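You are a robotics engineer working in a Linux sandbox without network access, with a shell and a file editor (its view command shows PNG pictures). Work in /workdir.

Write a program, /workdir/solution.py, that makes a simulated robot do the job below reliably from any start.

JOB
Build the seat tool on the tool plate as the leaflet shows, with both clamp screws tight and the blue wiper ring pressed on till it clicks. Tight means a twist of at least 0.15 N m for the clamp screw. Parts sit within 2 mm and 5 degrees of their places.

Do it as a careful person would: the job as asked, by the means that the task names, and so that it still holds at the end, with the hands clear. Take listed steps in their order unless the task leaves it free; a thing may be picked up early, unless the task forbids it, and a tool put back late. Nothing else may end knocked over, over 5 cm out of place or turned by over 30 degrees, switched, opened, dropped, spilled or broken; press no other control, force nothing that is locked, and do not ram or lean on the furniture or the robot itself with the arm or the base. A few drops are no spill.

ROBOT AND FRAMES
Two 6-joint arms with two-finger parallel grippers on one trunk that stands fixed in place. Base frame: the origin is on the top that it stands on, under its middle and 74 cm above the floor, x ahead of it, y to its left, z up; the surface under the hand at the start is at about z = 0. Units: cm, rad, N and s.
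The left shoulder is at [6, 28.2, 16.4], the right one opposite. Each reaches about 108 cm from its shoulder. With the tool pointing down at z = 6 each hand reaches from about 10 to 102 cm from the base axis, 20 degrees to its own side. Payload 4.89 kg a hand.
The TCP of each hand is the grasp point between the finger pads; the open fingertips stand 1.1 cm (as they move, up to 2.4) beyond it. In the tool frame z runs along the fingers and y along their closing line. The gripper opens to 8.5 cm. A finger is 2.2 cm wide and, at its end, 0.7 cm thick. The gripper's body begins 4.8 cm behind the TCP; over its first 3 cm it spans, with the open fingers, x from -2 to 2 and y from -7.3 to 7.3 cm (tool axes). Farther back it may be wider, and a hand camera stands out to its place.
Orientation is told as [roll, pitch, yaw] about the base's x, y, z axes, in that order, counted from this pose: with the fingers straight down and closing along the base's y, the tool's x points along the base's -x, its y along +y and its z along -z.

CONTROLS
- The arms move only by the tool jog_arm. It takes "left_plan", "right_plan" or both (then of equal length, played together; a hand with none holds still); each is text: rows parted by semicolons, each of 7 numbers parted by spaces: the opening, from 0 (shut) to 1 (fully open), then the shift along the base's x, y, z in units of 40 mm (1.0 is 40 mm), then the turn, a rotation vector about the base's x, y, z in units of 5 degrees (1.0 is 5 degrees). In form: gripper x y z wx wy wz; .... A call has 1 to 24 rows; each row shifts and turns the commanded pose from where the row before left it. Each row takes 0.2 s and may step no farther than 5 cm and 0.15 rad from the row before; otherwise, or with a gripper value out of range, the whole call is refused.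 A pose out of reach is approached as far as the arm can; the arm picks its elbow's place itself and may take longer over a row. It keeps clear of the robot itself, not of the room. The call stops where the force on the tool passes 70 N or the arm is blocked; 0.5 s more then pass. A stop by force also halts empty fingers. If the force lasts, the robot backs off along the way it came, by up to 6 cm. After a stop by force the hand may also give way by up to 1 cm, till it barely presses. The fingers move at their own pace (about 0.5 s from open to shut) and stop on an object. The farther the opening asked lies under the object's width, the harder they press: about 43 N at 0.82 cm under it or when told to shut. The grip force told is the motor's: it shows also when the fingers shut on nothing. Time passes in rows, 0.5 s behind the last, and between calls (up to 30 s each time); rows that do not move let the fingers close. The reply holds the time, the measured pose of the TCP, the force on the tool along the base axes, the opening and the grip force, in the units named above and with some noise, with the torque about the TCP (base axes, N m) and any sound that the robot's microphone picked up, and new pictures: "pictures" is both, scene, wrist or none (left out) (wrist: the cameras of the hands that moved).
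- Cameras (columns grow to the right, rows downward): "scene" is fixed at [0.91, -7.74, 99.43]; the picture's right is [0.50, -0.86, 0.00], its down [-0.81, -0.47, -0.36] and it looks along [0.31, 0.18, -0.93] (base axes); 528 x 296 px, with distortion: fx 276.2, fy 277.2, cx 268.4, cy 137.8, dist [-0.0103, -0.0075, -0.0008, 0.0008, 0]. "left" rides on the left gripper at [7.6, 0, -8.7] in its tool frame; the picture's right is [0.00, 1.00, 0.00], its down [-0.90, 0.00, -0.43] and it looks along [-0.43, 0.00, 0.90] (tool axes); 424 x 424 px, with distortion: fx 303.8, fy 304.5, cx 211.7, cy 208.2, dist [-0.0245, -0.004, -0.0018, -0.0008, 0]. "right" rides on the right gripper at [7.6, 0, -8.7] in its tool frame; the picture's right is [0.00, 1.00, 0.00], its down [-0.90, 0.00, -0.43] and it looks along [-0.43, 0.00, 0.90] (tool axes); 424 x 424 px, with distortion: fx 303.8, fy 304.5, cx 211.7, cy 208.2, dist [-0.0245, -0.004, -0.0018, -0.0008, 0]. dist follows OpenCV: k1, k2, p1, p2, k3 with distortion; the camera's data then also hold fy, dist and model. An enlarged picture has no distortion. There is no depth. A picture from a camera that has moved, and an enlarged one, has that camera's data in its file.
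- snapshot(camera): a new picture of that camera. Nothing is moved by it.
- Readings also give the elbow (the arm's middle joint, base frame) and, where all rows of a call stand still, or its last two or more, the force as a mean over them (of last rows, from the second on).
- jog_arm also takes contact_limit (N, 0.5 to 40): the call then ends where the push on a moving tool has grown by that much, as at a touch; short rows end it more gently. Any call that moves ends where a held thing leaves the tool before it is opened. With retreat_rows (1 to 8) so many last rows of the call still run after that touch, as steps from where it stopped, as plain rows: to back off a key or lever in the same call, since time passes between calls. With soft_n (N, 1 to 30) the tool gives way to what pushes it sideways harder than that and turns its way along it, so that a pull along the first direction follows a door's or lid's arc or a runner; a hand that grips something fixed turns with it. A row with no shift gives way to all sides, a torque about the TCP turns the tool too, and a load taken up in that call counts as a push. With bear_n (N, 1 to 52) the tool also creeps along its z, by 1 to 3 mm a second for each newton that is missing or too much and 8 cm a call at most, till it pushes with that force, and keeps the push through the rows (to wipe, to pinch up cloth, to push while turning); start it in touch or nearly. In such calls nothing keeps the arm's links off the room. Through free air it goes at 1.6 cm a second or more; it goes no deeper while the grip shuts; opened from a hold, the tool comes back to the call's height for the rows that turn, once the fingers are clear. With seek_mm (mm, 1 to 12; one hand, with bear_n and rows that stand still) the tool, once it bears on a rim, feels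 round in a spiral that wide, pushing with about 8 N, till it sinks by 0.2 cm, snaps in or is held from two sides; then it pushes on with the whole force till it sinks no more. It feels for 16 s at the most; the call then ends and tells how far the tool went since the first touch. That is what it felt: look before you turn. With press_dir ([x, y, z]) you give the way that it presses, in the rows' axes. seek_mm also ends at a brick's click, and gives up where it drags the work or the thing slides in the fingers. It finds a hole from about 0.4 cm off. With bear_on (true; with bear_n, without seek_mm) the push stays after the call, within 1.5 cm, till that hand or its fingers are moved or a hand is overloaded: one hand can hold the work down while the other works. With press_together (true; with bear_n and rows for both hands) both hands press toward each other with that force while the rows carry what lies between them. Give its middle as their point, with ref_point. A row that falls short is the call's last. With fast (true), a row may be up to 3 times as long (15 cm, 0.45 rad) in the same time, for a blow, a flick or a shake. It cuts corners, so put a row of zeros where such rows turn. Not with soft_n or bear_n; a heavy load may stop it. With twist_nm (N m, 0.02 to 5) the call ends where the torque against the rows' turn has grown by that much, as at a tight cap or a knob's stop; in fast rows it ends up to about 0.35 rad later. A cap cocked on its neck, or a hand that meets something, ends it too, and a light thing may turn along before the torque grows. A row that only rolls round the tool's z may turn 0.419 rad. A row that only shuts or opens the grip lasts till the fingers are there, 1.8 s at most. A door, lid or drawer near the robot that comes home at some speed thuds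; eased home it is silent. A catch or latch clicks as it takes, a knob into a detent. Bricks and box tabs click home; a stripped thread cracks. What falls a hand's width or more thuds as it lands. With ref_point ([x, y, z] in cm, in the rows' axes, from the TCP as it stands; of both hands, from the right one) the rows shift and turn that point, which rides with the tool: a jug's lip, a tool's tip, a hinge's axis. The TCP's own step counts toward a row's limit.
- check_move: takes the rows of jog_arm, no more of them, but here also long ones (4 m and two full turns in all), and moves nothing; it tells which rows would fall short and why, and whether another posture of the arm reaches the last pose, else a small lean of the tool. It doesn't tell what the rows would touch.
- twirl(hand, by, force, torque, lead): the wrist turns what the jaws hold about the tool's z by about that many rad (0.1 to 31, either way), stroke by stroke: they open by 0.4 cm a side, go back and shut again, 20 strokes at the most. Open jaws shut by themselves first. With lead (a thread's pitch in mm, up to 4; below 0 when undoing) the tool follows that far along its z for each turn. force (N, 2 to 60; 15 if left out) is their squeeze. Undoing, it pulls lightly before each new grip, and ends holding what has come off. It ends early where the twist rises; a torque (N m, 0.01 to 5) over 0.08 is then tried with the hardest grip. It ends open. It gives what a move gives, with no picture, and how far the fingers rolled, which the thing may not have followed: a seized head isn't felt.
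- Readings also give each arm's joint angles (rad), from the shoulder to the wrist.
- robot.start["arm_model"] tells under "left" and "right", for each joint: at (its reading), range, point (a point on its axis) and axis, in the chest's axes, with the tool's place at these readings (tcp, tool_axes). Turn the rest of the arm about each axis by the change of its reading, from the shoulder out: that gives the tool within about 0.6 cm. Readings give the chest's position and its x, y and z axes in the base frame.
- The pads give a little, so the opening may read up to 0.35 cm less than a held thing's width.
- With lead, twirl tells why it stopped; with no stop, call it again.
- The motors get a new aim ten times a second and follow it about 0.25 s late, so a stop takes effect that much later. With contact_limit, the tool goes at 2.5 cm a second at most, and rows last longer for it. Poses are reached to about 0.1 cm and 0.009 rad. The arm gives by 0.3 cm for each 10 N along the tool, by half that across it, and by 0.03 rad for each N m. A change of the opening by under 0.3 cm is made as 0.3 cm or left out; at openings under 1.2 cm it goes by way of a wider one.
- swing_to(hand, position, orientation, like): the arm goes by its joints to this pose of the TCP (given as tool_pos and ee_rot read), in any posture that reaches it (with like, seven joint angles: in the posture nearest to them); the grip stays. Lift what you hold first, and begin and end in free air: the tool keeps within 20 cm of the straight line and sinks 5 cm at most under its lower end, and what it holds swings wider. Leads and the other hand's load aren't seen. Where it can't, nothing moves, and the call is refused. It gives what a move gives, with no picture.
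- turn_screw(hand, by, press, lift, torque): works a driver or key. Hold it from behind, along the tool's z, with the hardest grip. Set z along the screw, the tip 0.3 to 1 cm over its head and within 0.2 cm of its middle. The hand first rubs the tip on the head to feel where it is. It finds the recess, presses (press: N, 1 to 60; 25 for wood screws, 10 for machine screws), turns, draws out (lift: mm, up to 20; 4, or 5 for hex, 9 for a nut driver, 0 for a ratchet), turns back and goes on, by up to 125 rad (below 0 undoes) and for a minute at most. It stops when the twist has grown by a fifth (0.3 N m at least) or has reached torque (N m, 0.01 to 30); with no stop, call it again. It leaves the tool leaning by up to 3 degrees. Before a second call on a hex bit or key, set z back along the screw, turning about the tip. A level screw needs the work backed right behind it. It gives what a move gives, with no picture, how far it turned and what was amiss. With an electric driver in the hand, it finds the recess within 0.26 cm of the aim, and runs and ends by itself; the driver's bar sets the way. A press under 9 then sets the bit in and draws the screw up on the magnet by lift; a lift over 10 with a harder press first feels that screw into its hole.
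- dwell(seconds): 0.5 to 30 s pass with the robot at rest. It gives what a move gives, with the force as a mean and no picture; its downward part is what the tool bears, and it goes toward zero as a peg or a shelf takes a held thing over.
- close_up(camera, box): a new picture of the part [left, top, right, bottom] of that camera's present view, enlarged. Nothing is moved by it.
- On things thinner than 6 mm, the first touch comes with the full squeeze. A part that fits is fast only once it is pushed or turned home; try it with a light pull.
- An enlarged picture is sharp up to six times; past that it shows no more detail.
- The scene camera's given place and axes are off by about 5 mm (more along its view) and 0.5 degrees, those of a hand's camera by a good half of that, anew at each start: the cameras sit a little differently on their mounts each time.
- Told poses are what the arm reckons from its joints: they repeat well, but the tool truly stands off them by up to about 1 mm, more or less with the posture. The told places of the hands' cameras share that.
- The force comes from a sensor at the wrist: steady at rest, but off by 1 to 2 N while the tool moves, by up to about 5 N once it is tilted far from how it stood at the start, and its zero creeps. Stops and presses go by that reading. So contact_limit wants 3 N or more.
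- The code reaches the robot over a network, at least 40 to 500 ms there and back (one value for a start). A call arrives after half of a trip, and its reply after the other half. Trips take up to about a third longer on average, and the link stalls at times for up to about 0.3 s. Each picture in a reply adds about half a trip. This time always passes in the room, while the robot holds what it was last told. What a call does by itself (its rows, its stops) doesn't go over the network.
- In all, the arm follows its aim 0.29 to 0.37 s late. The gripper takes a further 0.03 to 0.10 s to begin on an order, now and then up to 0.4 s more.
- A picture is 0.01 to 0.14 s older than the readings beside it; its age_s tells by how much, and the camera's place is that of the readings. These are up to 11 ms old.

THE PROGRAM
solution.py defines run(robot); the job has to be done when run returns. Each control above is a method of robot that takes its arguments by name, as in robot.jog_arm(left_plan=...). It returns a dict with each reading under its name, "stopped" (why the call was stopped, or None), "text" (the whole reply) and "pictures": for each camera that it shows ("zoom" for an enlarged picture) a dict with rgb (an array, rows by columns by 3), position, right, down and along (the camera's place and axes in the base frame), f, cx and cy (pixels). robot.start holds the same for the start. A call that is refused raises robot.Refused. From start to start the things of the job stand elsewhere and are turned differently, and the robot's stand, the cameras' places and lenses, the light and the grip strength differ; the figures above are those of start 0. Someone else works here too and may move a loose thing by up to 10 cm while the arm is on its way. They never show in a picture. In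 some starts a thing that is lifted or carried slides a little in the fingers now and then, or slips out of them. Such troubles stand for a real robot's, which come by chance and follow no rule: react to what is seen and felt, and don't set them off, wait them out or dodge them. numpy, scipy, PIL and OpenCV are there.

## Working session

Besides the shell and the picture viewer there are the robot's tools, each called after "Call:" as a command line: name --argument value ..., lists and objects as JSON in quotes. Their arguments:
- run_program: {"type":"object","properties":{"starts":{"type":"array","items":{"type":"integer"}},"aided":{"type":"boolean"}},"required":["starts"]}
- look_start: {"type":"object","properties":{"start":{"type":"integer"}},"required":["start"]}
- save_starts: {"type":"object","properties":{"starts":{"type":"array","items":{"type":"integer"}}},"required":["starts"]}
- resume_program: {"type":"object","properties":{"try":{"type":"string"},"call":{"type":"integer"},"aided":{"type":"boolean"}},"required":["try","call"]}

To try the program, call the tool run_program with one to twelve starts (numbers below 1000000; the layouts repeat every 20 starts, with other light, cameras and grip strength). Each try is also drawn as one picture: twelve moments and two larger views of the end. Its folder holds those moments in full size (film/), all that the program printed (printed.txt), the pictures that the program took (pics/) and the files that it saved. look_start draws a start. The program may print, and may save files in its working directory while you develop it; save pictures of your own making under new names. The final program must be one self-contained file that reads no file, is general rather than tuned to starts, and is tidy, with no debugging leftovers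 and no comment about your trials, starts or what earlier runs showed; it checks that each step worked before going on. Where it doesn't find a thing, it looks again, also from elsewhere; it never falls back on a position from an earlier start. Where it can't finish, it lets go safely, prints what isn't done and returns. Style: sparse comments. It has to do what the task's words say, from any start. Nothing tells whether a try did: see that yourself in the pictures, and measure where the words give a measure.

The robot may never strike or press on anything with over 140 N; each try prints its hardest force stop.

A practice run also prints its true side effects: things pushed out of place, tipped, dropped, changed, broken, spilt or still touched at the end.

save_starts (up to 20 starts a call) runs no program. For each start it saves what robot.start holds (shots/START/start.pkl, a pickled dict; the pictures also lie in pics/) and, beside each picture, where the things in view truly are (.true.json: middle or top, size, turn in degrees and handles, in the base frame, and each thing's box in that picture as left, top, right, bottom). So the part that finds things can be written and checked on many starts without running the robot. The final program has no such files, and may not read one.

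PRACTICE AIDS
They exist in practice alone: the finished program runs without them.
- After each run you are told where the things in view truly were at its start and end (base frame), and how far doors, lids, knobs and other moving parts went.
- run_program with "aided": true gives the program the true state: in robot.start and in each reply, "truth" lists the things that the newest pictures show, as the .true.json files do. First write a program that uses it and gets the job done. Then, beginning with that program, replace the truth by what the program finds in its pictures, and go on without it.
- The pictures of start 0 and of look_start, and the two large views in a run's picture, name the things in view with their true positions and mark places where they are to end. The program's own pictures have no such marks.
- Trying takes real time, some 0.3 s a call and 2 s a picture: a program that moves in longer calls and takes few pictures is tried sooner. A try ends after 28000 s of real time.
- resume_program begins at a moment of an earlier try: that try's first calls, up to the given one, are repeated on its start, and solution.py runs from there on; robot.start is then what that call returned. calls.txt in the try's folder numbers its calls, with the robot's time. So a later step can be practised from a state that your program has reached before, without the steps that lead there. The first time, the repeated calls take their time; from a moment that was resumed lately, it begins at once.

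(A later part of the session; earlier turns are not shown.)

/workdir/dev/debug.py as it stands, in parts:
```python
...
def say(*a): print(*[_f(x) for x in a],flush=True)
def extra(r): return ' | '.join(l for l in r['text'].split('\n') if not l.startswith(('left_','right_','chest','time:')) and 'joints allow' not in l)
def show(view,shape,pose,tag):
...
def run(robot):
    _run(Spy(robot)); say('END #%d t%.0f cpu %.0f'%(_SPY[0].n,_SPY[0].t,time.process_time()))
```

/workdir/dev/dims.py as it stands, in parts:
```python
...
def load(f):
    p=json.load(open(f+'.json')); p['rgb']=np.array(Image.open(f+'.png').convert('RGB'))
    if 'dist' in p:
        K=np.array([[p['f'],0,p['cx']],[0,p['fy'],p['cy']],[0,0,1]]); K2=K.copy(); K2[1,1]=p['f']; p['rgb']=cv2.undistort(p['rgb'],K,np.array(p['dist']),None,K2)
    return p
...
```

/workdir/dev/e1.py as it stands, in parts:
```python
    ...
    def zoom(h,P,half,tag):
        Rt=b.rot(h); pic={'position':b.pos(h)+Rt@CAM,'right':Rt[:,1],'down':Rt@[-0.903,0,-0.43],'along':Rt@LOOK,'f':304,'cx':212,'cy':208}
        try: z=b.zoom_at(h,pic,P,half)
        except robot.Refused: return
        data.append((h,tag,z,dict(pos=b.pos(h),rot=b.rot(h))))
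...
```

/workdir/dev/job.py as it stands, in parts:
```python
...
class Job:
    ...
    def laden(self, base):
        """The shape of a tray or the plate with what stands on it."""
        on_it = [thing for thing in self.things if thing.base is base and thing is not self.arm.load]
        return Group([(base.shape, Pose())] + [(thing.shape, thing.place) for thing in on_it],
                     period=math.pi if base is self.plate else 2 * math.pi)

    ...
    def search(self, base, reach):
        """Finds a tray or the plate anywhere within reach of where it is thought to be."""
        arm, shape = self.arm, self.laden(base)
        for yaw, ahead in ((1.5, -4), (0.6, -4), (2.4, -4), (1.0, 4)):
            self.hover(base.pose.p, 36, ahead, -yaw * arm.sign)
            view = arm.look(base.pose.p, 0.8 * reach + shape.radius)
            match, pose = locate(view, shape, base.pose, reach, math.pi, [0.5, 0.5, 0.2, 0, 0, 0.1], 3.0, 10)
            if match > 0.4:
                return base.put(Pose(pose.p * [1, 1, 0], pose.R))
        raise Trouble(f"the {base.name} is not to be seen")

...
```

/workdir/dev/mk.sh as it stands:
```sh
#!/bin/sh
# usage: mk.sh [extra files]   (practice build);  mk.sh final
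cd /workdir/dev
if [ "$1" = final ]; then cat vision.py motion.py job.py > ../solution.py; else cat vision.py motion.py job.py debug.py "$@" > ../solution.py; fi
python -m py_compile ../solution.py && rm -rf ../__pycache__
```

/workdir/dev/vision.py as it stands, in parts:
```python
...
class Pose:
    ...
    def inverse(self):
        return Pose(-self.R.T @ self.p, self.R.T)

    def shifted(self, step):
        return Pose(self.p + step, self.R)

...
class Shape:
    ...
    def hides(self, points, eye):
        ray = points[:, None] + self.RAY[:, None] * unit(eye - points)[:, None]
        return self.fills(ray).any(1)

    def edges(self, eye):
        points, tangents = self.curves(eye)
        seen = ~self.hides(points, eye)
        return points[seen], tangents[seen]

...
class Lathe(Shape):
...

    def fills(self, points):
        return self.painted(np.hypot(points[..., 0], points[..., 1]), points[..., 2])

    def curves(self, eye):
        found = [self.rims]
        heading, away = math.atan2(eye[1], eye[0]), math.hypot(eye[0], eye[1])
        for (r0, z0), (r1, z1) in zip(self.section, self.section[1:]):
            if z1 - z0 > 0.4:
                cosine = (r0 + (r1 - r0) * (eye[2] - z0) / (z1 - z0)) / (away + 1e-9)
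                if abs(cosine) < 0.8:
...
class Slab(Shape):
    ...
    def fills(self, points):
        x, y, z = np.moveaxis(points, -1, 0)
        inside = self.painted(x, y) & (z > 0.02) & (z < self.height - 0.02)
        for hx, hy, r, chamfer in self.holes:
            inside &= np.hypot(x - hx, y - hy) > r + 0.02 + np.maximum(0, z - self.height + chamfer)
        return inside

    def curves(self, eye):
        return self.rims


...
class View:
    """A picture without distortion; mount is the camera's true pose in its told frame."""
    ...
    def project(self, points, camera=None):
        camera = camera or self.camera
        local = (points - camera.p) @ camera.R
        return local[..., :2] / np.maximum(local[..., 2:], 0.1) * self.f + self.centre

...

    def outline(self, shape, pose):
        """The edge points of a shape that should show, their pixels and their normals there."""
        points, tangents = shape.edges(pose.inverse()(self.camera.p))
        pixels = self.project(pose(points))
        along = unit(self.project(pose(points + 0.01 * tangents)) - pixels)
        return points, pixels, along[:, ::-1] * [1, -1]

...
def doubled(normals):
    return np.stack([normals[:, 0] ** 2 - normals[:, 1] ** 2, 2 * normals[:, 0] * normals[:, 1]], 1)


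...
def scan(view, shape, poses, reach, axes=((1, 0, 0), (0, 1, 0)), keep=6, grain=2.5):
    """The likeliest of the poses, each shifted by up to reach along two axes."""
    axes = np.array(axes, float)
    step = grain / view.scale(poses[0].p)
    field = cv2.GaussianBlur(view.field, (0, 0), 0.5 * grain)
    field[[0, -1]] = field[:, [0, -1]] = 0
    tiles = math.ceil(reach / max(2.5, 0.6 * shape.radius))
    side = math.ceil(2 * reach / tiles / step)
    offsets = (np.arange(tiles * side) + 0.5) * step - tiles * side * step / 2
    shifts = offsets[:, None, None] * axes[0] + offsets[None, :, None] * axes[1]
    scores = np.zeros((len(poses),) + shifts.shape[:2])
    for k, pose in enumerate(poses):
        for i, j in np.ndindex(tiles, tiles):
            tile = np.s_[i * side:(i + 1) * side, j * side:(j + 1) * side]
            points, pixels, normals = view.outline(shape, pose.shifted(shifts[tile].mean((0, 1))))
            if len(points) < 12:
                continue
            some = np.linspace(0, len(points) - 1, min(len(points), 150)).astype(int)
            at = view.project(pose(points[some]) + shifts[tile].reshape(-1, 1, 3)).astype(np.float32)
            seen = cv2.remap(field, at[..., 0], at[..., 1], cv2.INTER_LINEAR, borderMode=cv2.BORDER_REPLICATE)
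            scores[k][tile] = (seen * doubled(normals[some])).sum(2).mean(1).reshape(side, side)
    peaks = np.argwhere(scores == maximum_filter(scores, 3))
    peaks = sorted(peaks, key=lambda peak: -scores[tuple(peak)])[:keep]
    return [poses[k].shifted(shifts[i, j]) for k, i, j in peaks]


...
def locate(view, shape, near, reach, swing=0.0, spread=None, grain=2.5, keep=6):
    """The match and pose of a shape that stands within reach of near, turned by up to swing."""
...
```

View /workdir/v.png

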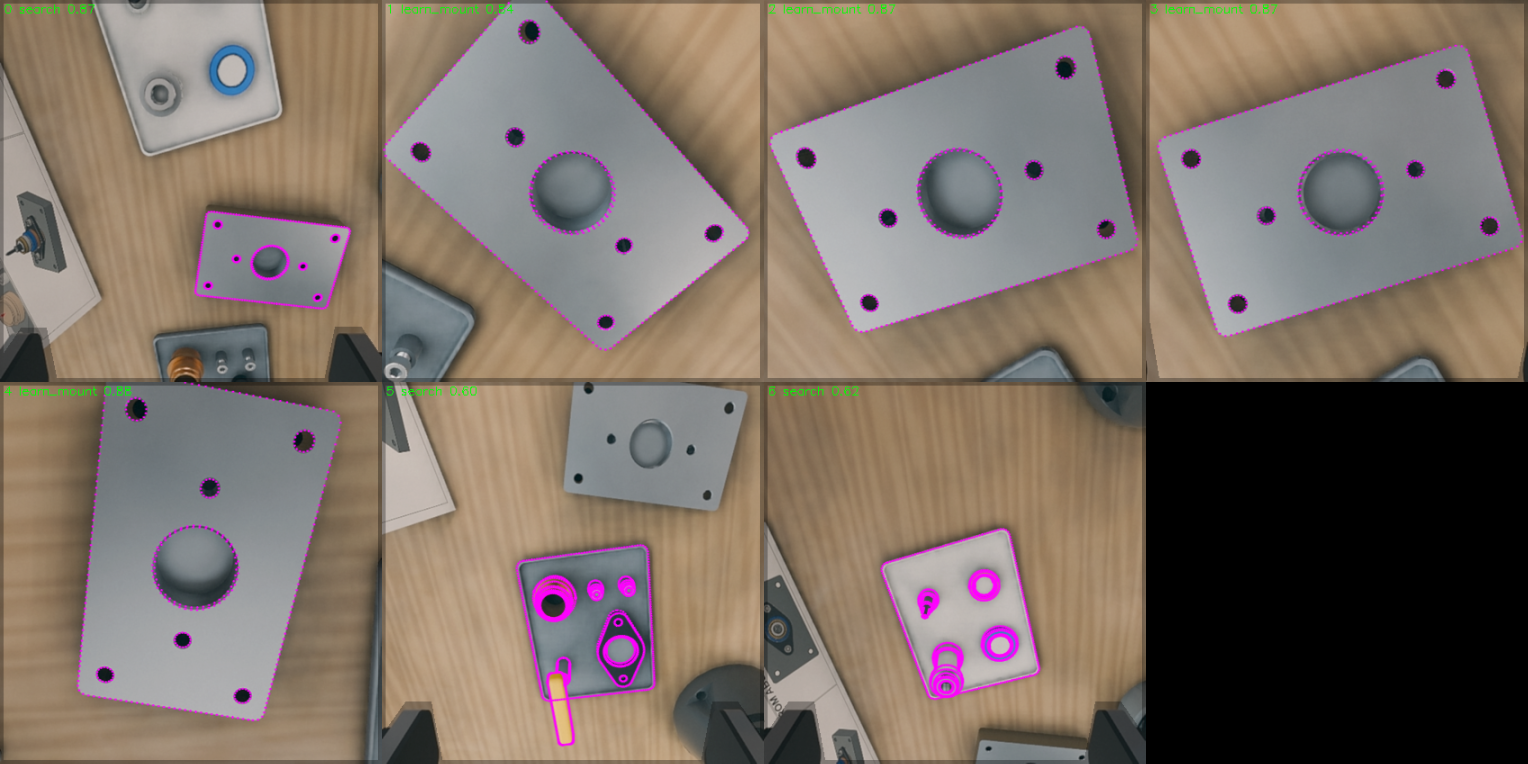

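```bash
cd /workdir/dev; python - <<'E'
import re
s=open('vision.py').read()
s=s.replace('''    def edges(self, eye):
        points, tangents = self.curves(eye)
        seen = ~self.hides(points, eye)
''','''    def edges(self, eye, most):
        points, tangents = self.curves(eye)
        if len(points) > most:
            some = np.linspace(0, len(points) - 1, most).astype(int)
            points, tangents = points[some], tangents[some]
        seen = ~self.hides(points, eye)
''')
s=s.replace('''    def fills(self, points):
        return np.any([shape.fills(pose.inverse()(points)) for shape, pose in self.members + self.screens], 0)
''','''    def fills(self, points):
        flat, filled = points.reshape(-1, 3), np.zeros(points.shape[:-1], bool)
        squares = np.einsum("ij,ij->i", flat, flat)
        for shape, pose in self.members + self.screens:
            middle = pose([0, 0, shape.height / 2])
            near = np.flatnonzero(squares - flat @ (2 * middle) < shape.radius ** 2 + shape.height ** 2 / 4 - middle @ middle)
            filled.flat[near] |= shape.fills((flat[near] - pose.p) @ pose.R)
        return filled
''')
s=s.replace('''    def outline(self, shape, pose):
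        """The edge points of a shape that should show, their pixels and their normals there."""
        points, tangents = shape.edges(pose.inverse()(self.camera.p))
''','''    def outline(self, shape, pose, most=1200):
        """The edge points of a shape that should show, their pixels and their normals there."""
        points, tangents = shape.edges(pose.inverse()(self.camera.p), most)
''')
s=s.replace('''            points, pixels, normals = view.outline(shape, pose.shifted(shifts[tile].mean((0, 1))))
            if len(points) < 12:
                continue
            some = np.linspace(0, len(points) - 1, min(len(points), 150)).astype(int)
            at = view.project(pose(points[some]) + shifts[tile].reshape(-1, 1, 3)).astype(np.float32)
            seen = cv2.remap(field, at[..., 0], at[..., 1], cv2.INTER_LINEAR, borderMode=cv2.BORDER_REPLICATE)
            scores[k][tile] = (seen * doubled(normals[some])).sum(2).mean(1).reshape(side, side)
''','''            points, _, normals = view.outline(shape, pose.shifted(shifts[tile].mean((0, 1))), 250)
            if len(points) < 12:
                continue
            here = ((pose(points) - view.camera.p) @ lens).astype(np.float32)
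            moved = (shifts[tile].reshape(-1, 3) @ lens).astype(np.float32)
            u, v, depth = (moved[:, c, None] + here[:, c] for c in range(3))
            seen = cv2.remap(field, u / depth, v / depth, cv2.INTER_LINEAR)
            scores[k][tile] = (seen.reshape(len(moved), -1) @ doubled(normals).astype(np.float32).ravel()
                               / len(points)).reshape(side, side)
''')
s=s.replace('''    field[[0, -1]] = field[:, [0, -1]] = 0
''','''    lens = view.camera.R @ np.array([[view.f, 0, 0], [0, view.f, 0], [*view.centre, 1]])
''')
s=s.replace("tiles = math.ceil(reach / max(2.5, 0.6 * shape.radius))","tiles = math.ceil(reach / max(2.5, 0.7 * shape.radius))")
open('vision.py','w').write(s)
d=open('debug.py').read()
d=d.replace("('left_','right_','chest','time:')","('left_','right_','chest','time:','head pan')")
open('debug.py','w').write(d)
E
cat > off.py <<'E'
import sys,json,time,glob,pickle
src=''.join(open(f'/workdir/dev/{n}.py').read() for n in ('vision','motion','job'))
exec(src)
def pic(f):
    d=json.load(open(f[:-4]+'.json')); d['rgb']=cv2.imread(f)[...,::-1].copy(); return d
def fmt(p): return '[%.2f %.2f %.2f y%.1f t%.1f]'%(*p.p,math.degrees(p.yaw),math.degrees(p.tilt))
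class FR:
    def __init__(s,n=0): s.start=pickle.load(open(f'/workdir/shots/{n}/start.pkl','rb'))
def fakejob(n=0):
    j=Job(FR(n)); j.arm=j.right; return j
E
cat > t1.py <<'E'
exec(open('/workdir/dev/off.py').read())
import cProfile
j=fakejob()
def go():
  for r in sorted(glob.glob('/workdir/runs/023*')):
    fs=sorted(glob.glob(r+'/pics/*zoom.png'))
    for f,b,reach in ((fs[0],j.plate,15),(fs[-2],j.bush.tray,13),(fs[-1],j.wiper.tray,13)):
        t=time.process_time(); v=View(pic(f),Pose())
        m,p=locate(v,j.laden(b),b.pose,reach,math.pi,[.5,.5,.2,0,0,.1],float(sys.argv[1]),8)
        print(r[-10:],b.name,'%.2f'%m,fmt(p),'%.1fs'%(time.process_time()-t))
cProfile.run('go()','/tmp/p')
import pstats; pstats.Stats('/tmp/p').sort_stats('tottime').print_stats(10)
E
OMP_NUM_THREADS=1 python t1.py 3.5 | cut -c1-150
```

```text
023_start1 tool plate 0.87 [17.64 7.91 0.19 y-11.1 t0.0] 3.4s
023_start1 bush tray 0.60 [24.52 27.62 0.06 y-86.7 t0.0] 8.1s
023_start1 mandrel tray 0.62 [25.46 -15.34 0.12 y-78.2 t0.0] 5.5s
23_start11 tool plate 0.89 [25.94 3.67 -0.06 y-7.1 t0.0] 3.2s
23_start11 bush tray 0.62 [32.00 30.70 -0.17 y-119.5 t0.0] 8.3s
23_start11 mandrel tray 0.59 [29.55 -15.26 -0.09 y-100.5 t0.0] 5.8s
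23_start15 tool plate 0.93 [24.03 -0.05 0.21 y-31.5 t0.0] 3.3s
23_start15 bush tray 0.66 [20.36 20.34 0.02 y-89.8 t0.0] 7.3s
23_start15 mandrel tray 0.69 [19.69 -22.54 0.13 y-92.1 t0.0] 5.3s
023_start9 tool plate 0.88 [31.64 -10.92 -0.18 y77.0 t0.0] 3.3s
023_start9 bush tray 0.62 [24.80 11.10 -0.27 y-89.9 t0.0] 8.4s
023_start9 mandrel tray 0.62 [24.36 -32.42 -0.26 y-95.7 t0.0] 5.9s
Fri Dec 25 12:00:52 2026    /tmp/p

         15938664 function calls (15922490 primitive calls) in 65.473 seconds

   Ordered by: internal time
   List reduced from 343 to 10 due to restriction <10>

   ncalls  tottime  percall  cumtime  percall filename:lineno(function)
14116/7012   11.929    0.001   24.034    0.003 <string>:225(fills)
     7012   11.437    0.002   11.437    0.002 {remap}
    25360    3.571    0.000    3.571    0.000 <string>:413(<genexpr>)
     7012    2.993    0.000   27.386    0.004 <string>:113(hides)
     9380    2.969    0.000    6.194    0.001 <string>:182(fills)
    47268    2.969    0.000    4.667    0.000 <string>:134(painted)
       12    2.385    0.199   54.953    4.579 <string>:394(scan)
    14116    1.807    0.000    1.807    0.000 {built-in method numpy._core._multiarray_umath.c_einsum}
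   130290    1.639    0.000    5.221    0.000 <string>:77(line)
```

```bash
cd /workdir; sed -i 's/\[0.5, 0.5, 0.2, 0, 0, 0.1\], 3.0, 10)/[0.5, 0.5, 0.2, 0, 0, 0.1], 3.5, 8)/' dev/job.py; dev/mk.sh
```

```text
(no output)
```

Call:
run_program --starts '[1,9,11,15]' --aided true

```text
start 1: the program ran to its end; ended at 453 s after 265 calls; force stops 0; side effects: none; picture: runs/024_start1/film.png
truly, at the start (base frame, cm): tool plate middle [17.5, 8.2, 1.4], turned 169.0 degrees; bronze guide bush middle [28.3, 22.9, 3.0], turned -87.0 degrees; oval clamp middle [20.9, 30.4, 1.8], turned -87.0 degrees; seat mandrel middle [27.8, -10.5, 4.4], turned -78.0 degrees; pilot pin middle [29.5, -18.3, 3.6], turned -78.0 degrees; brass setting ring middle [22.9, -19.7, 1.6], turned -78.0 degrees; blue wiper ring middle [21.2, -11.9, 1.0], turned -78.0 degrees; seat tool leaflet middle [51.8, -5.8, 13.3], turned -78.0 degrees; yellow hex key middle [28.1, 32.5, 6.2], turned -87.0 degrees; mandrel tray middle [25.4, -15.1, 1.0], turned -78.0 degrees
truly, at the end (base frame, cm): tool plate middle [17.5, 8.1, 1.4], turned 169.0 degrees; bronze guide bush middle [17.5, 8.1, 3.3], turned -49.0 degrees; oval clamp middle [17.5, 8.1, 3.8], turned -13.0 degrees; seat mandrel middle [27.8, -10.5, 4.4], turned -78.0 degrees; pilot pin middle [29.5, -18.3, 3.6], turned -78.0 degrees; brass setting ring middle [22.9, -19.7, 1.6], turned -78.0 degrees; clamp screw middle [21.3, 7.4, 3.6], turned 58.0 degrees; clamp screw middle [13.7, 8.9, 3.6], turned -48.0 degrees; blue wiper ring middle [21.2, -11.9, 1.0], turned -78.0 degrees; yellow hex key middle [28.3, 32.5, 6.2], turned -84.0 degrees; bush tray middle [24.4, 27.8, 2.4], turned -87.0 degrees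; mandrel tray middle [25.4, -15.1, 1.0], turned -78.0 degrees
0.12 0.02 0.32] tilt 1
    ov36 check_grip m 0.75 [13.75 8.87 5.71 y168.6 t0.3] true-est [0.04 0.03 0.19] tilt 1
    grip [0.18 -0.06 -4.94 y-0.0 t1.1] [-0.89  0.65] 1.27
      #141 t193 contact_limit=6 [13.73, 8.88, 7.49] F [-0.1, 0.6, 1.1] Mz -0.02 gap 1.23 43.2 stopped in row 8 (right hand): touch 
    ov37 seated m 0.74 [13.73 8.87 2.69 y168.6 t0.6] true-est [-0.02  0.03  0.01] tilt 0
    seated -> True
#146 t198 tighten
    ov38 measure_screws m 0.67 [17.50 8.12 -0.07 y-11.0 t0.0] 
    ov39 measure_screws m 0.74 [21.31 7.37 2.71 y-11.0 t0.0] true-est [-0.01  0.03 -0.01] tilt 0
    ov40 measure_screws m 0.78 [13.70 8.86 2.68 y-11.0 t0.0] true-est [-0.    0.04  0.02] tilt 0
    measure_screws -> [2.78 2.75]
#151 t202 turn_screw clamp screw 29.91 5.40 0.41
    turn_screw -> False
#177 t276 turn_screw clamp screw 28.51 5.40 0.41
    turn_screw -> False
    ov41 measure_screws m 0.61 [17.55 8.11 -0.07 y-11.0 t0.0] 
    ov42 measure_screws m 0.64 [21.36 7.36 2.08 y-11.0 t0.0] true-est [-0.06  0.04  0.02] tilt 0
    ov43 measure_screws m 0.54 [13.75 8.85 2.16 y-11.0 t0.0] true-est [-0.05  0.05  0.04] tilt 0
    measure_screws -> [2.14 2.23]
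#209 t354 turn_screw clamp screw 10 2.50 0.12
      #227 t394 twist_nm=0.22 [13.73, 8.78, 7.0] F [-1.2, -0.3, 0.9] Mz -0.11 gap 1.12 42.9 stopped in row 7 (right hand): the torque grew by the amount asked 
    turn_screw -> True
#229 t397 turn_screw clamp screw 10 2.50 0.12
      #241 t421 twist_nm=0.22 [21.35, 7.31, 6.95] F [0.1, 0.2, 1.4] Mz -0.13 gap 1.12 42.7 stopped in row 8 (right hand): the torque grew by the amount asked 
    turn_screw -> True
#243 t424 turn_screw clamp screw 10 2.50 0.12
      #257 t444 twist_nm=0.22 [13.69, 8.91, 7.0] F [-0.3, 0.5, 0.4] Mz 0.04 gap 1.16 42.8 stopped in row 9 (right hand): the torque grew by the amount asked 
    turn_screw -> True
    ov44 measure_screws m 0.64 [17.52 8.09 -0.06 y-11.0 t0.0] 
    ov45 measure_screws m 0.64 [21.32 7.35 2.05 y-11.0 t0.0] true-est [-0.02  0.05  0.05] tilt 0
    ov46 measure_screws m 0.72 [13.69 8.82 2.08 y-11.0 t0.0] true-est [0.01 0.08 0.02] tilt 0
    measure_screws -> [2.11 2.15]
#264 t449 take_over left
      #265 t453 [17.92, 9.99, 34.38] F [-0.4, 0.0, 0.1] Mz -0.01 gap 8.51 0.1 right hand out of reach, approached as far as the arm can: row 9 (row 9: the arm would meet the other arm; short by 2.7 cm and 0.0 rad) 
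  !! #265 take_over the right arm could not move as planned
Not done: the right arm could not move as planned
END #265 t453 cpu 23

start 9: the program ran to its end; ended at 595 s after 433 calls; force stops 0; side effects: none; picture: runs/024_start9/film.png
truly, at the start (base frame, cm): tool plate middle [31.9, -11.0, 1.4], turned 77.0 degrees; bronze guide bush middle [28.6, 5.8, 3.0], turned -90.0 degrees; oval clamp middle [21.6, 13.8, 1.8], turned -90.0 degrees; seat mandrel middle [28.3, -28.9, 4.4], turned -96.0 degrees; blue wiper ring middle [21.6, -28.2, 1.0], turned -96.0 degrees; seat tool leaflet middle [50.6, -12.6, 13.3], turned -90.0 degrees; yellow hex key middle [29.0, 15.4, 6.2], turned -90.0 degrees; mandrel tray middle [24.5, -32.5, 1.0], turned -96.0 degrees
truly, at the end (base frame, cm): tool plate middle [31.9, -10.9, 1.4], turned 76.0 degrees; oval clamp middle [31.9, -10.9, 3.8], turned -106.0 degrees; seat mandrel middle [31.9, -10.9, 4.5], turned -98.0 degrees; pilot pin middle [31.9, -10.9, 9.5], turned -97.0 degrees; brass setting ring middle [31.9, -10.9, 8.0], turned -72.0 degrees; clamp screw middle [31.0, -14.7, 3.6], turned -101.0 degrees; blue wiper ring middle [31.9, -10.9, 5.7], turned -145.0 degrees; seat tool leaflet middle [50.6, -12.6, 13.3], turned -90.0 degrees; yellow hex key middle [29.0, 15.4, 6.2], turned -88.0 degrees; mandrel tray middle [24.5, -32.5, 1.0], turned -96.0 degrees; bush tray middle [25.0, 11.0, 2.4], turned -90.0 degrees
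0.01] tilt 0
    ov70 check_grip m 0.74 [31.87 -10.85 7.59 y-86.1 t0.4] true-est [ 0.04 -0.03  0.01] tilt 0
    grip [0.00 -0.04 -8.29 y-0.0 t0.1] [-0.04  0.04] 3.53
    ov71 seated m 0.78 [31.93 -10.94 0.62 y-86.1 t0.3] true-est [-0.02  0.02 -0.02] tilt 0
    seated -> True
#367 t524 install pilot pin
#367 t524 take pilot pin
    ov72 find m 0.81 [27.49 -36.84 0.50 y-95.7 t0.0] true-est [ 0.01 -0.06 -0.  ] tilt 0
    grasp [0.00 0.00 0.00 y-85.0 t0.0]
    ov73 take m 0.76 [27.49 -36.85 0.50 y-95.7 t0.0] true-est [ 0.01 -0.05  0.  ] tilt 0
#382 t542 insert pilot pin
    ov74 check_plate m 0.70 [31.89 -10.90 0.04 y76.4 t0.0] 
    ov75 check_grip m 0.70 [32.22 -16.77 10.96 y-86.3 t0.5] true-est [ 0.07 -0.01  0.04] tilt 1
    ov76 check_grip m 0.73 [32.22 -16.85 10.77 y-86.3 t1.3] true-est [0.06 0.11 0.23] tilt 1
    grip [-0.06 -0.04 -6.19 y-0.0 t0.2] [ 0.22 -0.05] 0.68
    ov77 check_grip m 0.69 [31.88 -10.92 9.71 y-85.8 t0.3] true-est [ 0.    0.02 -0.01] tilt 0
    ov78 check_grip m 0.69 [31.88 -10.97 9.56 y-85.8 t0.8] true-est [-0.    0.11  0.14] tilt 0
    grip [-0.06 0.01 -6.19 y-0.0 t0.3] [0.33 0.04] 0.68
      #392 t551 contact_limit=6 [31.91, -10.93, 12.56] F [-1.0, 0.0, 1.2] Mz -0.01 gap 0.68 33.8 stopped in row 10 (left hand): touch 
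    ov79 seated m 0.70 [31.91 -10.90 6.40 y-86.3 t0.1] true-est [-0.01 -0.   -0.  ] tilt 0
    seated -> True
#397 t556 install setting ring
#397 t556 take setting ring
    ov80 find m 0.87 [20.75 -36.18 1.21 y-95.7 t0.0] true-est [ 0.05 -0.02 -0.01] tilt 0
    grasp [0.00 0.00 0.00 y-107.9 t0.0]
    ov81 take m 0.87 [20.75 -36.16 1.20 y-95.7 t0.0] true-est [ 0.05 -0.04  0.  ] tilt 0
#415 t574 insert setting ring
    ov82 check_plate m 0.68 [31.87 -10.89 0.04 y76.4 t0.0] 
    ov83 check_grip m 0.77 [32.25 -16.79 15.17 y-86.1 t0.5] true-est [ 0.05 -0.01 -0.07] tilt 0
    ov84 check_grip m 0.78 [32.25 -16.81 15.15 y-86.1 t0.7] true-est [ 0.05  0.   -0.05] tilt 0
    grip [-0.03 -0.03 -2.54 y0.0 t0.2] [ 0.05 -0.21] 3.32
    ov85 check_grip m 0.55 [31.87 -10.85 13.93 y-86.1 t0.5] true-est [ 0.03 -0.05 -0.23] tilt 0
    ov86 check_grip m 0.76 [31.87 -10.93 13.74 y-86.1 t0.1] true-est [ 0.03  0.03 -0.04] tilt 0
    grip [-0.02 -0.03 -2.74 y0.0 t0.2] [-0.13 -0.08] 3.29
      #427 t588 contact_limit=8 [31.94, -10.97, 10.4] F [-1.4, -0.3, 1.4] Mz 0.0 gap 3.29 33.6 stopped in row 20 (left hand): touch 
    ov87 seated m 0.86 [31.89 -10.90 7.60 y-86.2 t0.3] true-est [0.01 0.   0.  ] tilt 0
    seated -> True
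END #433 t594 cpu 43

start 11: the program ran to its end; ended at 567 s after 396 calls; force stops 0; side effects: none; picture: runs/024_start11/film.png
truly, at the start (base frame, cm): tool plate middle [26.0, 3.9, 1.4], turned -7.0 degrees; bronze guide bush middle [32.6, 24.6, 3.0], turned -120.0 degrees; oval clamp middle [30.5, 35.0, 1.8], turned -120.0 degrees; seat mandrel middle [33.7, -11.7, 4.4], turned -101.0 degrees; pilot pin middle [32.2, -19.6, 3.6], turned -101.0 degrees; brass setting ring middle [25.5, -18.3, 1.6], turned -101.0 degrees; blue wiper ring middle [27.0, -10.5, 1.0], turned -101.0 degrees; yellow hex key middle [37.7, 32.7, 6.2], turned -120.0 degrees; seat tool leaflet middle [58.5, -1.0, 13.3], turned -97.0 degrees; bush tray middle [32.1, 30.9, 2.4], turned -120.0 degrees; mandrel tray middle [29.6, -15.0, 1.0], turned -101.0 degrees
truly, at the end (base frame, cm): tool plate middle [26.0, 3.9, 1.4], turned -7.0 degrees; oval clamp middle [26.0, 3.8, 3.8], turned 172.0 degrees; seat mandrel middle [26.0, 3.9, 4.5], turned -102.0 degrees; pilot pin middle [32.2, -19.5, 3.6], turned -94.0 degrees; brass setting ring middle [25.5, -18.3, 1.6], turned -100.0 degrees; clamp screw middle [29.8, 3.4, 3.6], turned 77.0 degrees; clamp screw middle [22.1, 4.3, 3.6], turned 128.0 degrees; blue wiper ring middle [26.0, 3.9, 5.7], turned -138.0 degrees; mandrel tray middle [29.6, -15.0, 1.0], turned -101.0 degrees; seat tool leaflet middle [58.5, -1.0, 13.3], turned -97.0 degrees
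 left the tool 
#325 t486 press_wiper
    ov61 check_plate m 0.70 [25.95 3.79 -0.01 y-6.9 t0.0] 
    ov62 check_grip m 0.68 [26.39 -2.01 8.22 y-86.1 t1.9] true-est [ 0.01  0.03 -0.12] tilt 1
    ov63 check_grip m 0.82 [26.42 -2.21 7.98 y-86.1 t0.3] true-est [-0.02  0.21  0.12] tilt 1
    grip [0.13 0.01 -2.60 y0.0 t0.2] [ 0.21 -0.1 ] 3.20
    ov64 check_grip m 0.83 [25.95 3.81 7.08 y-86.1 t0.2] true-est [-0.05  0.19  0.22] tilt 1
    ov65 check_grip m 0.83 [25.95 3.81 7.09 y-86.1 t0.1] true-est [-0.04  0.19  0.21] tilt 1
    grip [0.10 -0.00 -2.60 y0.0 t0.1] [ 0.14 -0.01] 3.20
      #346 t511 contact_limit=38 [25.97, 3.75, 8.55] F [0.2, -0.4, 1.2] Mz -0.01 gap 2.8 0.0 heard: snap | stopped in row 21 (left hand): touch 
    ov66 seated m 0.87 [25.94 3.81 5.24 y-85.6 t0.2] true-est [ 0.06  0.1  -0.04] tilt 0
    seated -> True
#350 t514 install seat mandrel
#350 t514 take seat mandrel
    ov67 find m 0.88 [33.65 -11.79 0.50 y-100.4 t0.0] true-est [0.05 0.09 0.  ] tilt 0
    grasp [0.00 0.00 0.00 y-85.0 t0.0]
    ov68 take m 0.74 [33.68 -11.83 0.50 y-100.4 t0.0] true-est [ 0.02  0.13 -0.  ] tilt 0
#361 t527 insert seat mandrel
    ov69 check_plate m 0.68 [25.95 3.81 -0.00 y-6.9 t0.0] true-est [  6.25 -23.41   0.51] tilt 0
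    ov70 check_grip m 0.79 [26.29 -2.24 8.73 y-85.9 t0.5] true-est [-0.03  0.04 -0.03] tilt 1
    ov71 check_grip m 0.78 [26.29 -2.24 8.74 y-85.9 t0.5] true-est [-0.03  0.04 -0.04] tilt 1
    grip [-0.03 -0.06 -8.24 y0.0 t0.3] [0.23 0.2 ] 3.47
    ov72 check_grip m 0.77 [25.97 3.88 7.48 y-86.4 t0.4] true-est [0.03 0.05 0.02] tilt 0
    ov73 check_grip m 0.77 [25.97 3.87 7.47 y-86.4 t0.5] true-est [0.03 0.06 0.03] tilt 0
    grip [-0.06 -0.04 -8.26 y0.0 t0.4] [0.31 0.23] 3.47
      #375 t543 contact_limit=12 [25.97, 3.75, 8.84] F [0.2, -0.4, -1.9] Mz 0.02 gap 3.47 34.7 stopped in row 21 (left hand): touch 
    ov74 seated m 0.80 [25.97 3.76 0.58 y-86.2 t0.1] true-est [0.04 0.13 0.02] tilt 0
    seated -> True
#380 t548 install pilot pin
#380 t548 take pilot pin
    ov75 find m 0.85 [32.21 -19.65 0.51 y-100.4 t0.0] true-est [-0.01  0.05 -0.01] tilt 0
    grasp [0.00 0.00 0.00 y-85.0 t0.0]
    ov76 take m 0.77 [32.23 -19.67 0.51 y-100.4 t0.0] true-est [-0.03  0.07 -0.01] tilt 0
      #395 t566 contact_limit=15 [32.19, -19.58, 9.18] F [0.1, 0.0, 0.0] Mz 0.0 gap 0.0 28.4 stopped in row 6 (left hand): the held thing left the tool 
  !! #396 take the pilot pin is not in the fingers
Not done: the pilot pin is not in the fingers
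END #396 t567 cpu 41

start 15: the program ran to its end; ended at 716 s after 387 calls; force stops 0; side effects: none; picture: runs/024_start15/film.png
truly, at the start (base frame, cm): tool plate middle [23.7, 0.7, 1.4], turned 148.0 degrees; bronze guide bush middle [23.6, 15.8, 3.0], turned -90.0 degrees; oval clamp middle [16.6, 23.8, 1.8], turned -90.0 degrees; seat mandrel middle [23.0, -18.0, 4.4], turned -92.0 degrees; pilot pin middle [22.6, -26.0, 3.6], turned -92.0 degrees; brass setting ring middle [15.8, -25.7, 1.6], turned -92.0 degrees; blue wiper ring middle [16.2, -17.7, 1.0], turned -92.0 degrees; seat tool leaflet middle [49.2, -0.5, 13.3], turned -95.0 degrees; yellow hex key middle [24.0, 25.4, 6.2], turned -90.0 degrees; mandrel tray middle [19.4, -21.8, 1.0], turned -92.0 degrees; bush tray middle [20.0, 21.0, 2.4], turned -90.0 degrees
truly, at the end (base frame, cm): tool plate middle [23.8, 0.7, 1.4], turned 148.0 degrees; oval clamp middle [23.8, 0.7, 3.8], turned -31.0 degrees; seat mandrel middle [23.8, 0.7, 4.5], turned -94.0 degrees; pilot pin middle [23.8, 0.7, 9.5], turned -93.0 degrees; brass setting ring middle [23.8, 0.8, 8.0], turned -97.0 degrees; clamp screw middle [27.1, -1.3, 3.6], turned 20.0 degrees; clamp screw middle [20.5, 2.8, 3.6], turned -68.0 degrees; blue wiper ring middle [23.8, 0.7, 5.7], turned -146.0 degrees; yellow hex key middle [24.0, 25.4, 6.2], turned -87.0 degrees; seat tool leaflet middle [49.2, -0.5, 13.3], turned -95.0 degrees; bush tray middle [20.0, 21.0, 2.4], turned -90.0 degrees; mandrel tray middle [19.4, -21.8, 1.0], turned -92.0 degrees
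0 y-92.2 t0.0] true-est [-0.04  0.04 -0.  ] tilt 0
    grasp [0.00 0.00 0.00 y-85.0 t0.0]
    ov70 take m 0.74 [22.64 -26.02 0.50 y-92.2 t0.0] true-est [-0.04  0.02  0.  ] tilt 0
#333 t631 insert pilot pin
    ov71 check_plate m 0.78 [23.79 0.66 -0.00 y-31.4 t0.0] 
    ov72 check_grip m 0.75 [24.19 -5.25 10.94 y-85.7 t0.1] true-est [0.01 0.06 0.06] tilt 0
    ov73 check_grip m 0.76 [24.20 -5.29 10.86 y-85.7 t0.5] true-est [0.01 0.11 0.14] tilt 0
    grip [-0.03 -0.02 -6.17 y0.0 t0.1] [ 0.11 -0.03] 0.66
    ov74 check_grip m 0.76 [23.81 0.72 9.72 y-86.2 t0.1] true-est [-0.01  0.08 -0.02] tilt 0
    ov75 check_grip m 0.75 [23.81 0.71 9.68 y-86.2 t0.2] true-est [-0.01  0.1   0.02] tilt 0
    grip [-0.01 -0.01 -6.17 y0.0 t0.1] [ 0.05 -0.1 ] 0.66
      #347 t649 contact_limit=6 [23.86, 0.63, 14.33] F [0.8, 0.2, -0.2] Mz 0.0 gap 0.66 29.9 stopped in row 4 (left hand): touch 
      #348 t658 bear_n=8 seek_mm=4 press_dir=[0, 0, -1] [23.64, 0.52, 12.53] F [1.1, 0.8, 0.4] Mz -0.01 gap 0.66 30.4 the left tool went since the first touch: [-0.18, -0.12, -0.01] | stopped in row 3 (left hand): it sank and bears again, or is held from two sides 
      #349 t660 contact_limit=6 [23.68, 0.52, 12.53] F [1.5, 0.9, 0.3] Mz 0.0 gap 0.66 30.8 stopped in row 2 (left hand): touch 
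    ov76 seated m 0.76 [23.82 0.68 6.38 y-85.6 t0.3] true-est [-0.    0.03  0.02] tilt 0
    seated -> True
#354 t666 install setting ring
#354 t666 take setting ring
    ov77 find m 0.84 [15.87 -25.76 1.19 y-92.2 t0.0] true-est [0.03 0.06 0.01] tilt 0
    grasp [0.00 0.00 0.00 y-85.0 t0.0]
    ov78 take m 0.91 [15.86 -25.77 1.20 y-92.2 t0.0] true-est [0.04 0.07 0.  ] tilt 0
#369 t690 insert setting ring
    ov79 check_plate m 0.76 [23.79 0.67 -0.00 y-31.5 t0.0] 
    ov80 check_grip m 0.79 [24.22 -5.29 15.12 y-86.1 t0.2] true-est [-0.02  0.09 -0.02] tilt 0
    ov81 check_grip m 0.80 [24.22 -5.30 15.10 y-86.1 t0.2] true-est [-0.03  0.1   0.  ] tilt 0
    grip [-0.02 -0.00 -2.49 y-0.0 t0.2] [ 0.1  -0.15] 3.36
    ov82 check_grip m 0.80 [23.80 0.68 13.90 y-86.1 t0.4] true-est [-0.    0.02 -0.  ] tilt 0
    ov83 check_grip m 0.81 [23.80 0.65 13.87 y-86.1 t0.3] true-est [-0.    0.05  0.03] tilt 0
    grip [-0.04 0.01 -2.52 y-0.0 t0.3] [ 0.23 -0.17] 3.33
      #381 t708 contact_limit=8 [23.77, 0.67, 10.09] F [1.1, -0.1, 0.8] Mz 0.0 gap 3.33 30.5 stopped in row 20 (left hand): touch 
    ov84 seated m 0.88 [23.77 0.68 7.61 y-85.7 t0.4] true-est [ 0.03  0.12 -0.01] tilt 0
    seated -> True
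END #387 t716 cpu 41
```

```bash
cd /workdir; tail -18 runs/024_start11/calls.txt | cut -c1-200; for s in 1 9 11 15; do echo == $s; grep -E "^      #|!!|measure_screws ->" runs/024_start$s/printed.txt | cut -c1-190; done
```

```text
379 547.9 s jog_arm
380 548.0 s close_up
381 549.5 s jog_arm
382 549.6 s check_move
383 552.4 s jog_arm
384 552.5 s close_up
385 553.0 s check_move
386 554.5 s jog_arm
387 554.6 s close_up
388 557.2 s jog_arm
389 558.3 s jog_arm
390 559.5 s jog_arm
391 560.6 s jog_arm
392 561.7 s jog_arm
393 562.8 s jog_arm
394 564.2 s jog_arm
395 566.2 s jog_arm
396 567.2 s jog_arm
== 1
      #50 t78 contact_limit=12 [17.48, 8.12, 5.68] F [0.2, -0.1, -1.5] Mz 0.01 gap 4.01 42.5 stopped in row 10 (right hand): touch 
      #113 t158 contact_limit=6 [21.28, 7.41, 7.35] F [-0.5, 0.3, 0.7] Mz 0.01 gap 1.27 42.4 stopped in row 8 (right hand): touch 
      #141 t193 contact_limit=6 [13.73, 8.88, 7.49] F [-0.1, 0.6, 1.1] Mz -0.02 gap 1.23 43.2 stopped in row 8 (right hand): touch 
    measure_screws -> [2.78 2.75]
    measure_screws -> [2.14 2.23]
      #227 t394 twist_nm=0.22 [13.73, 8.78, 7.0] F [-1.2, -0.3, 0.9] Mz -0.11 gap 1.12 42.9 stopped in row 7 (right hand): the torque grew by the amount asked 
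      #241 t421 twist_nm=0.22 [21.35, 7.31, 6.95] F [0.1, 0.2, 1.4] Mz -0.13 gap 1.12 42.7 stopped in row 8 (right hand): the torque grew by the amount asked 
      #257 t444 twist_nm=0.22 [13.69, 8.91, 7.0] F [-0.3, 0.5, 0.4] Mz 0.04 gap 1.16 42.8 stopped in row 9 (right hand): the torque grew by the amount asked 
    measure_screws -> [2.11 2.15]
      #265 t453 [17.92, 9.99, 34.38] F [-0.4, 0.0, 0.1] Mz -0.01 gap 8.51 0.1 right hand out of reach, approached as far as the arm can: row 9 (row 9: the arm would meet the other arm; short
  !! #265 take_over the right arm could not move as planned
== 9
      #87 t111 contact_limit=12 [31.86, -10.92, 5.21] F [0.4, 0.0, -1.6] Mz 0.0 gap 5.67 34.2 stopped in row 11 (right hand): touch 
      #121 t146 contact_limit=6 [32.65, -7.17, 7.37] F [1.1, 0.3, 0.0] Mz 0.0 gap 1.33 34.0 stopped in row 8 (right hand): touch 
      #155 t181 contact_limit=6 [31.02, -14.56, 7.43] F [0.6, 0.0, -0.1] Mz 0.0 gap 1.27 34.4 stopped in row 8 (right hand): touch 
    measure_screws -> [2.84 2.77]
    measure_screws -> [2.17 2.28]
    measure_screws -> [2.13 2.23]
      #246 t368 twist_nm=0.22 [31.04, -14.71, 7.06] F [0.1, 0.2, 0.5] Mz -0.11 gap 1.15 34.1 stopped in row 18 (right hand): the torque grew by the amount asked 
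      #260 t387 twist_nm=0.22 [32.82, -7.16, 6.98] F [0.7, -0.2, 0.9] Mz -0.03 gap 1.15 33.9 stopped in row 5 (right hand): the torque grew by the amount asked 
      #272 t400 twist_nm=0.22 [30.99, -14.71, 7.07] F [-0.5, 0.3, 1.0] Mz -0.01 gap 1.24 33.6 stopped in row 3 (right hand): the torque grew by the amount asked 
    measure_screws -> [2.17 2.19]
      #338 t495 contact_limit=38 [31.97, -10.93, 8.55] F [-3.0, 7.5, 33.5] Mz 0.0 gap 2.88 4.6 heard: snap 
      #392 t551 contact_limit=6 [31.91, -10.93, 12.56] F [-1.0, 0.0, 1.2] Mz -0.01 gap 0.68 33.8 stopped in row 10 (left hand): touch 
      #427 t588 contact_limit=8 [31.94, -10.97, 10.4] F [-1.4, -0.3, 1.4] Mz 0.0 gap 3.29 33.6 stopped in row 20 (left hand): touch 
== 11
      #51 t72 contact_limit=12 [26.02, 3.96, 5.66] F [-0.6, -0.3, -2.4] Mz 0.0 gap 4.0 35.1 stopped in row 10 (right hand): touch 
      #112 t142 contact_limit=6 [29.87, 3.41, 7.31] F [-0.4, -0.2, 0.0] Mz 0.01 gap 1.28 34.8 stopped in row 8 (right hand): touch 
      #142 t176 contact_limit=6 [22.06, 4.36, 7.42] F [-0.3, 0.6, 1.9] Mz -0.02 gap 1.28 34.6 stopped in row 8 (right hand): touch 
    measure_screws -> [2.71 2.77]
    measure_screws -> [2.24 2.23]
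    measure_screws -> [2.24 2.1 ]
      #242 t372 twist_nm=0.22 [29.8, 3.4, 7.07] F [-0.9, 0.6, 0.1] Mz -0.11 gap 1.15 34.8 stopped in row 10 (right hand): the torque grew by the amount asked 
    measure_screws -> [2.14 2.16]
      #263 t396 twist_nm=0.22 [22.08, 4.35, 6.98] F [-0.9, 0.2, 0.7] Mz -0.23 gap 1.15 34.6 stopped in row 7 (right hand): the torque grew by the amount asked 
      #271 t406 twist_nm=0.22 [29.82, 3.39, 6.99] F [-0.8, 0.2, 1.2] Mz -0.02 gap 1.15 35.1 stopped in row 5 (right hand): the torque grew by the amount asked 
      #279 t417 twist_nm=0.22 [22.08, 4.29, 7.0] F [-1.2, -0.1, 0.6] Mz -0.12 gap 1.12 34.8 stopped in row 7 (right hand): the torque grew by the amount asked 
    measure_screws -> [2.13 2.21]
      #322 t482 [27.06, -10.53, 4.09] F [-0.2, -0.5, -0.2] Mz -0.01 gap 3.2 1.7 stopped in row 14 (left hand): the held thing left the tool 
      #346 t511 contact_limit=38 [25.97, 3.75, 8.55] F [0.2, -0.4, 1.2] Mz -0.01 gap 2.8 0.0 heard: snap | stopped in row 21 (left hand): touch 
      #375 t543 contact_limit=12 [25.97, 3.75, 8.84] F [0.2, -0.4, -1.9] Mz 0.02 gap 3.47 34.7 stopped in row 21 (left hand): touch 
      #395 t566 contact_limit=15 [32.19, -19.58, 9.18] F [0.1, 0.0, 0.0] Mz 0.0 gap 0.0 28.4 stopped in row 6 (left hand): the held thing left the tool 
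  !! #396 take the pilot pin is not in the fingers
== 15
      #45 t80 contact_limit=12 [23.75, 0.68, 5.81] F [-0.4, -0.2, -1.1] Mz 0.01 gap 3.99 30.7 stopped in row 10 (right hand): touch 
      #78 t129 contact_limit=12 [23.73, 0.67, 5.26] F [-0.7, 0.5, -0.9] Mz 0.0 gap 5.67 30.4 stopped in row 11 (right hand): touch 
      #105 t169 contact_limit=6 [27.07, -1.36, 7.44] F [-0.2, -0.7, 1.8] Mz 0.0 gap 1.33 31.1 stopped in row 8 (right hand): touch 
      #131 t205 contact_limit=6 [20.41, 2.79, 7.33] F [-1.6, -0.1, 2.1] Mz 0.01 gap 1.29 30.2 stopped in row 8 (right hand): touch 
    measure_screws -> [2.78 2.82]
    measure_screws -> [2.11 2.21]
      #202 t404 twist_nm=0.22 [20.49, 2.74, 6.98] F [-0.8, 0.5, 0.8] Mz -0.01 gap 1.15 30.6 stopped in row 18 (right hand): the torque grew by the amount asked 
      #213 t428 twist_nm=0.22 [27.16, -1.36, 6.95] F [-0.9, -0.4, 0.9] Mz -0.03 gap 1.15 30.8 stopped in row 21 (right hand): the torque grew by the amount asked 
      #224 t450 twist_nm=0.22 [20.46, 2.66, 7.06] F [-0.7, 0.4, 0.4] Mz 0.02 gap 1.15 30.6 stopped in row 10 (right hand): the torque grew by the amount asked 
    measure_screws -> [2.11 2.18]
      #264 t526 [16.25, -17.75, 3.57] F [0.5, -0.4, -2.4] Mz 0.0 gap 3.25 3.9 stopped in row 9 (left hand): the held thing left the tool 
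      #288 t565 contact_limit=38 [23.91, 0.6, 8.61] F [-0.5, 0.7, 3.3] Mz 0.0 gap 2.76 0.1 heard: snap | stopped in row 23 (left hand): touch 
      #313 t602 contact_limit=12 [23.82, 0.6, 8.9] F [0.6, 0.4, -2.5] Mz 0.01 gap 3.57 30.8 stopped in row 22 (left hand): touch 
      #347 t649 contact_limit=6 [23.86, 0.63, 14.33] F [0.8, 0.2, -0.2] Mz 0.0 gap 0.66 29.9 stopped in row 4 (left hand): touch 
      #348 t658 bear_n=8 seek_mm=4 press_dir=[0, 0, -1] [23.64, 0.52, 12.53] F [1.1, 0.8, 0.4] Mz -0.01 gap 0.66 30.4 the left tool went since the first touch: [-0.18, -0.12, -0.01] | stoppe
      #349 t660 contact_limit=6 [23.68, 0.52, 12.53] F [1.5, 0.9, 0.3] Mz 0.0 gap 0.66 30.8 stopped in row 2 (left hand): touch 
      #381 t708 contact_limit=8 [23.77, 0.67, 10.09] F [1.1, -0.1, 0.8] Mz 0.0 gap 3.33 30.5 stopped in row 20 (left hand): touch 
```

View /workdir/runs/024_start15/film.png

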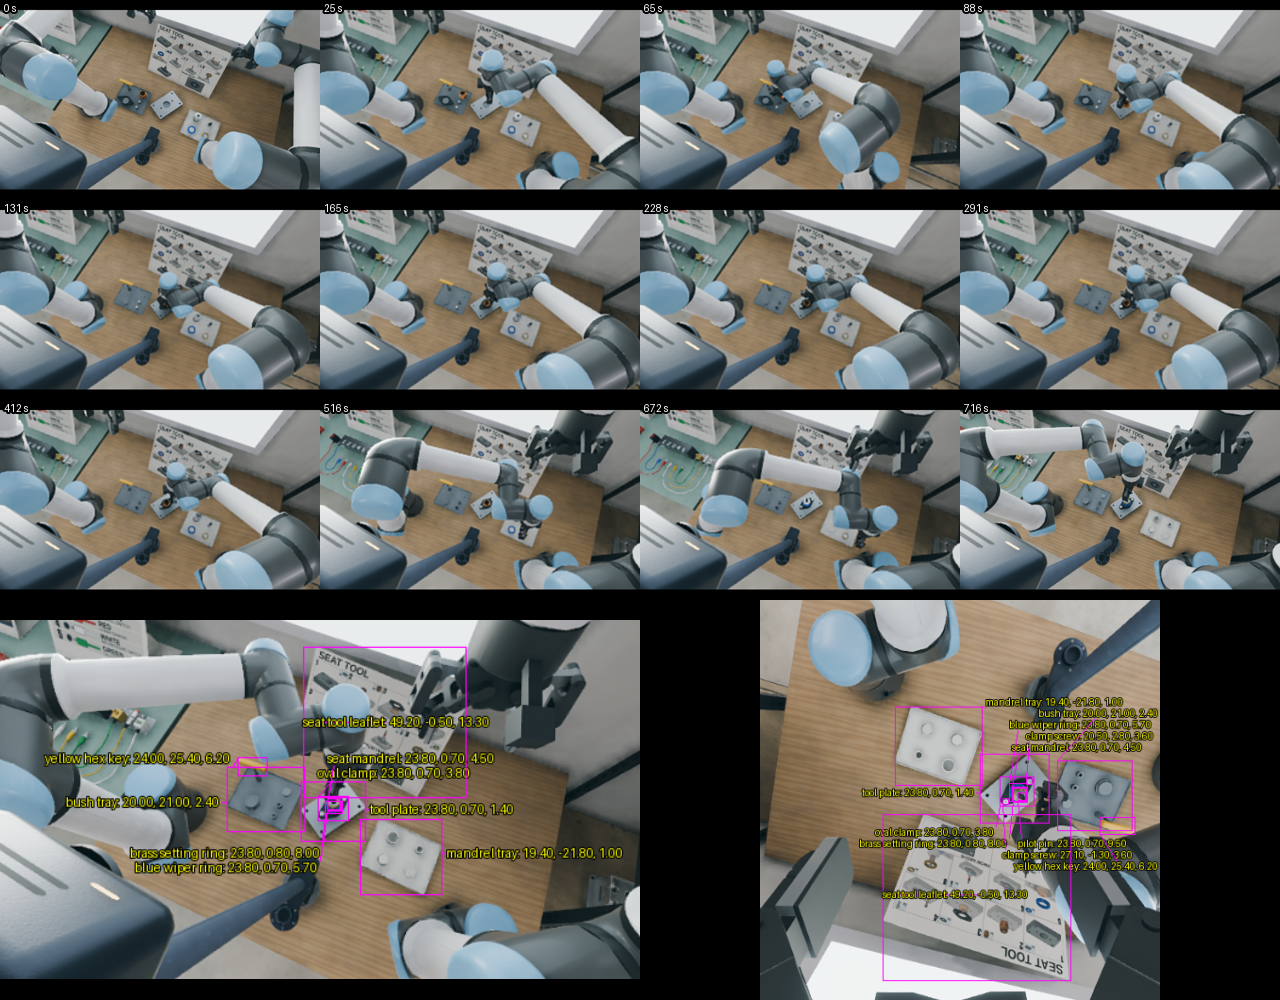

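```bash
cd /workdir; ls runs/002_start0/pics runs/003_start0/pics | grep png | head -60; ls pics
```

```text
000_left.png
000_right.png
000_scene.png
001_zoom.png
002_zoom.png
003_zoom.png
004_zoom.png
005_zoom.png
006_zoom.png
007_zoom.png
008_zoom.png
000_left.png
000_right.png
000_scene.png
003_right.png
004_zoom.png
005_zoom.png
006_zoom.png
007_zoom.png
008_zoom.png
009_zoom.png
010_zoom.png
011_zoom.png
012_zoom.png
013_zoom.png
014_zoom.png
016_zoom.png
019_right.png
020_zoom.png
021_zoom.png
022_zoom.png
023_zoom.png
026_right.png
027_zoom.png
028_zoom.png
029_zoom.png
030_zoom.png
032_right.png
033_zoom.png
034_zoom.png
035_zoom.png
036_zoom.png
039_right.png
040_zoom.png
042_right.png
043_zoom.png
048_right.png
049_zoom.png
050_zoom.png
051_zoom.png
052_zoom.png
054_right.png
055_zoom.png
056_zoom.png
057_zoom.png
058_zoom.png
```

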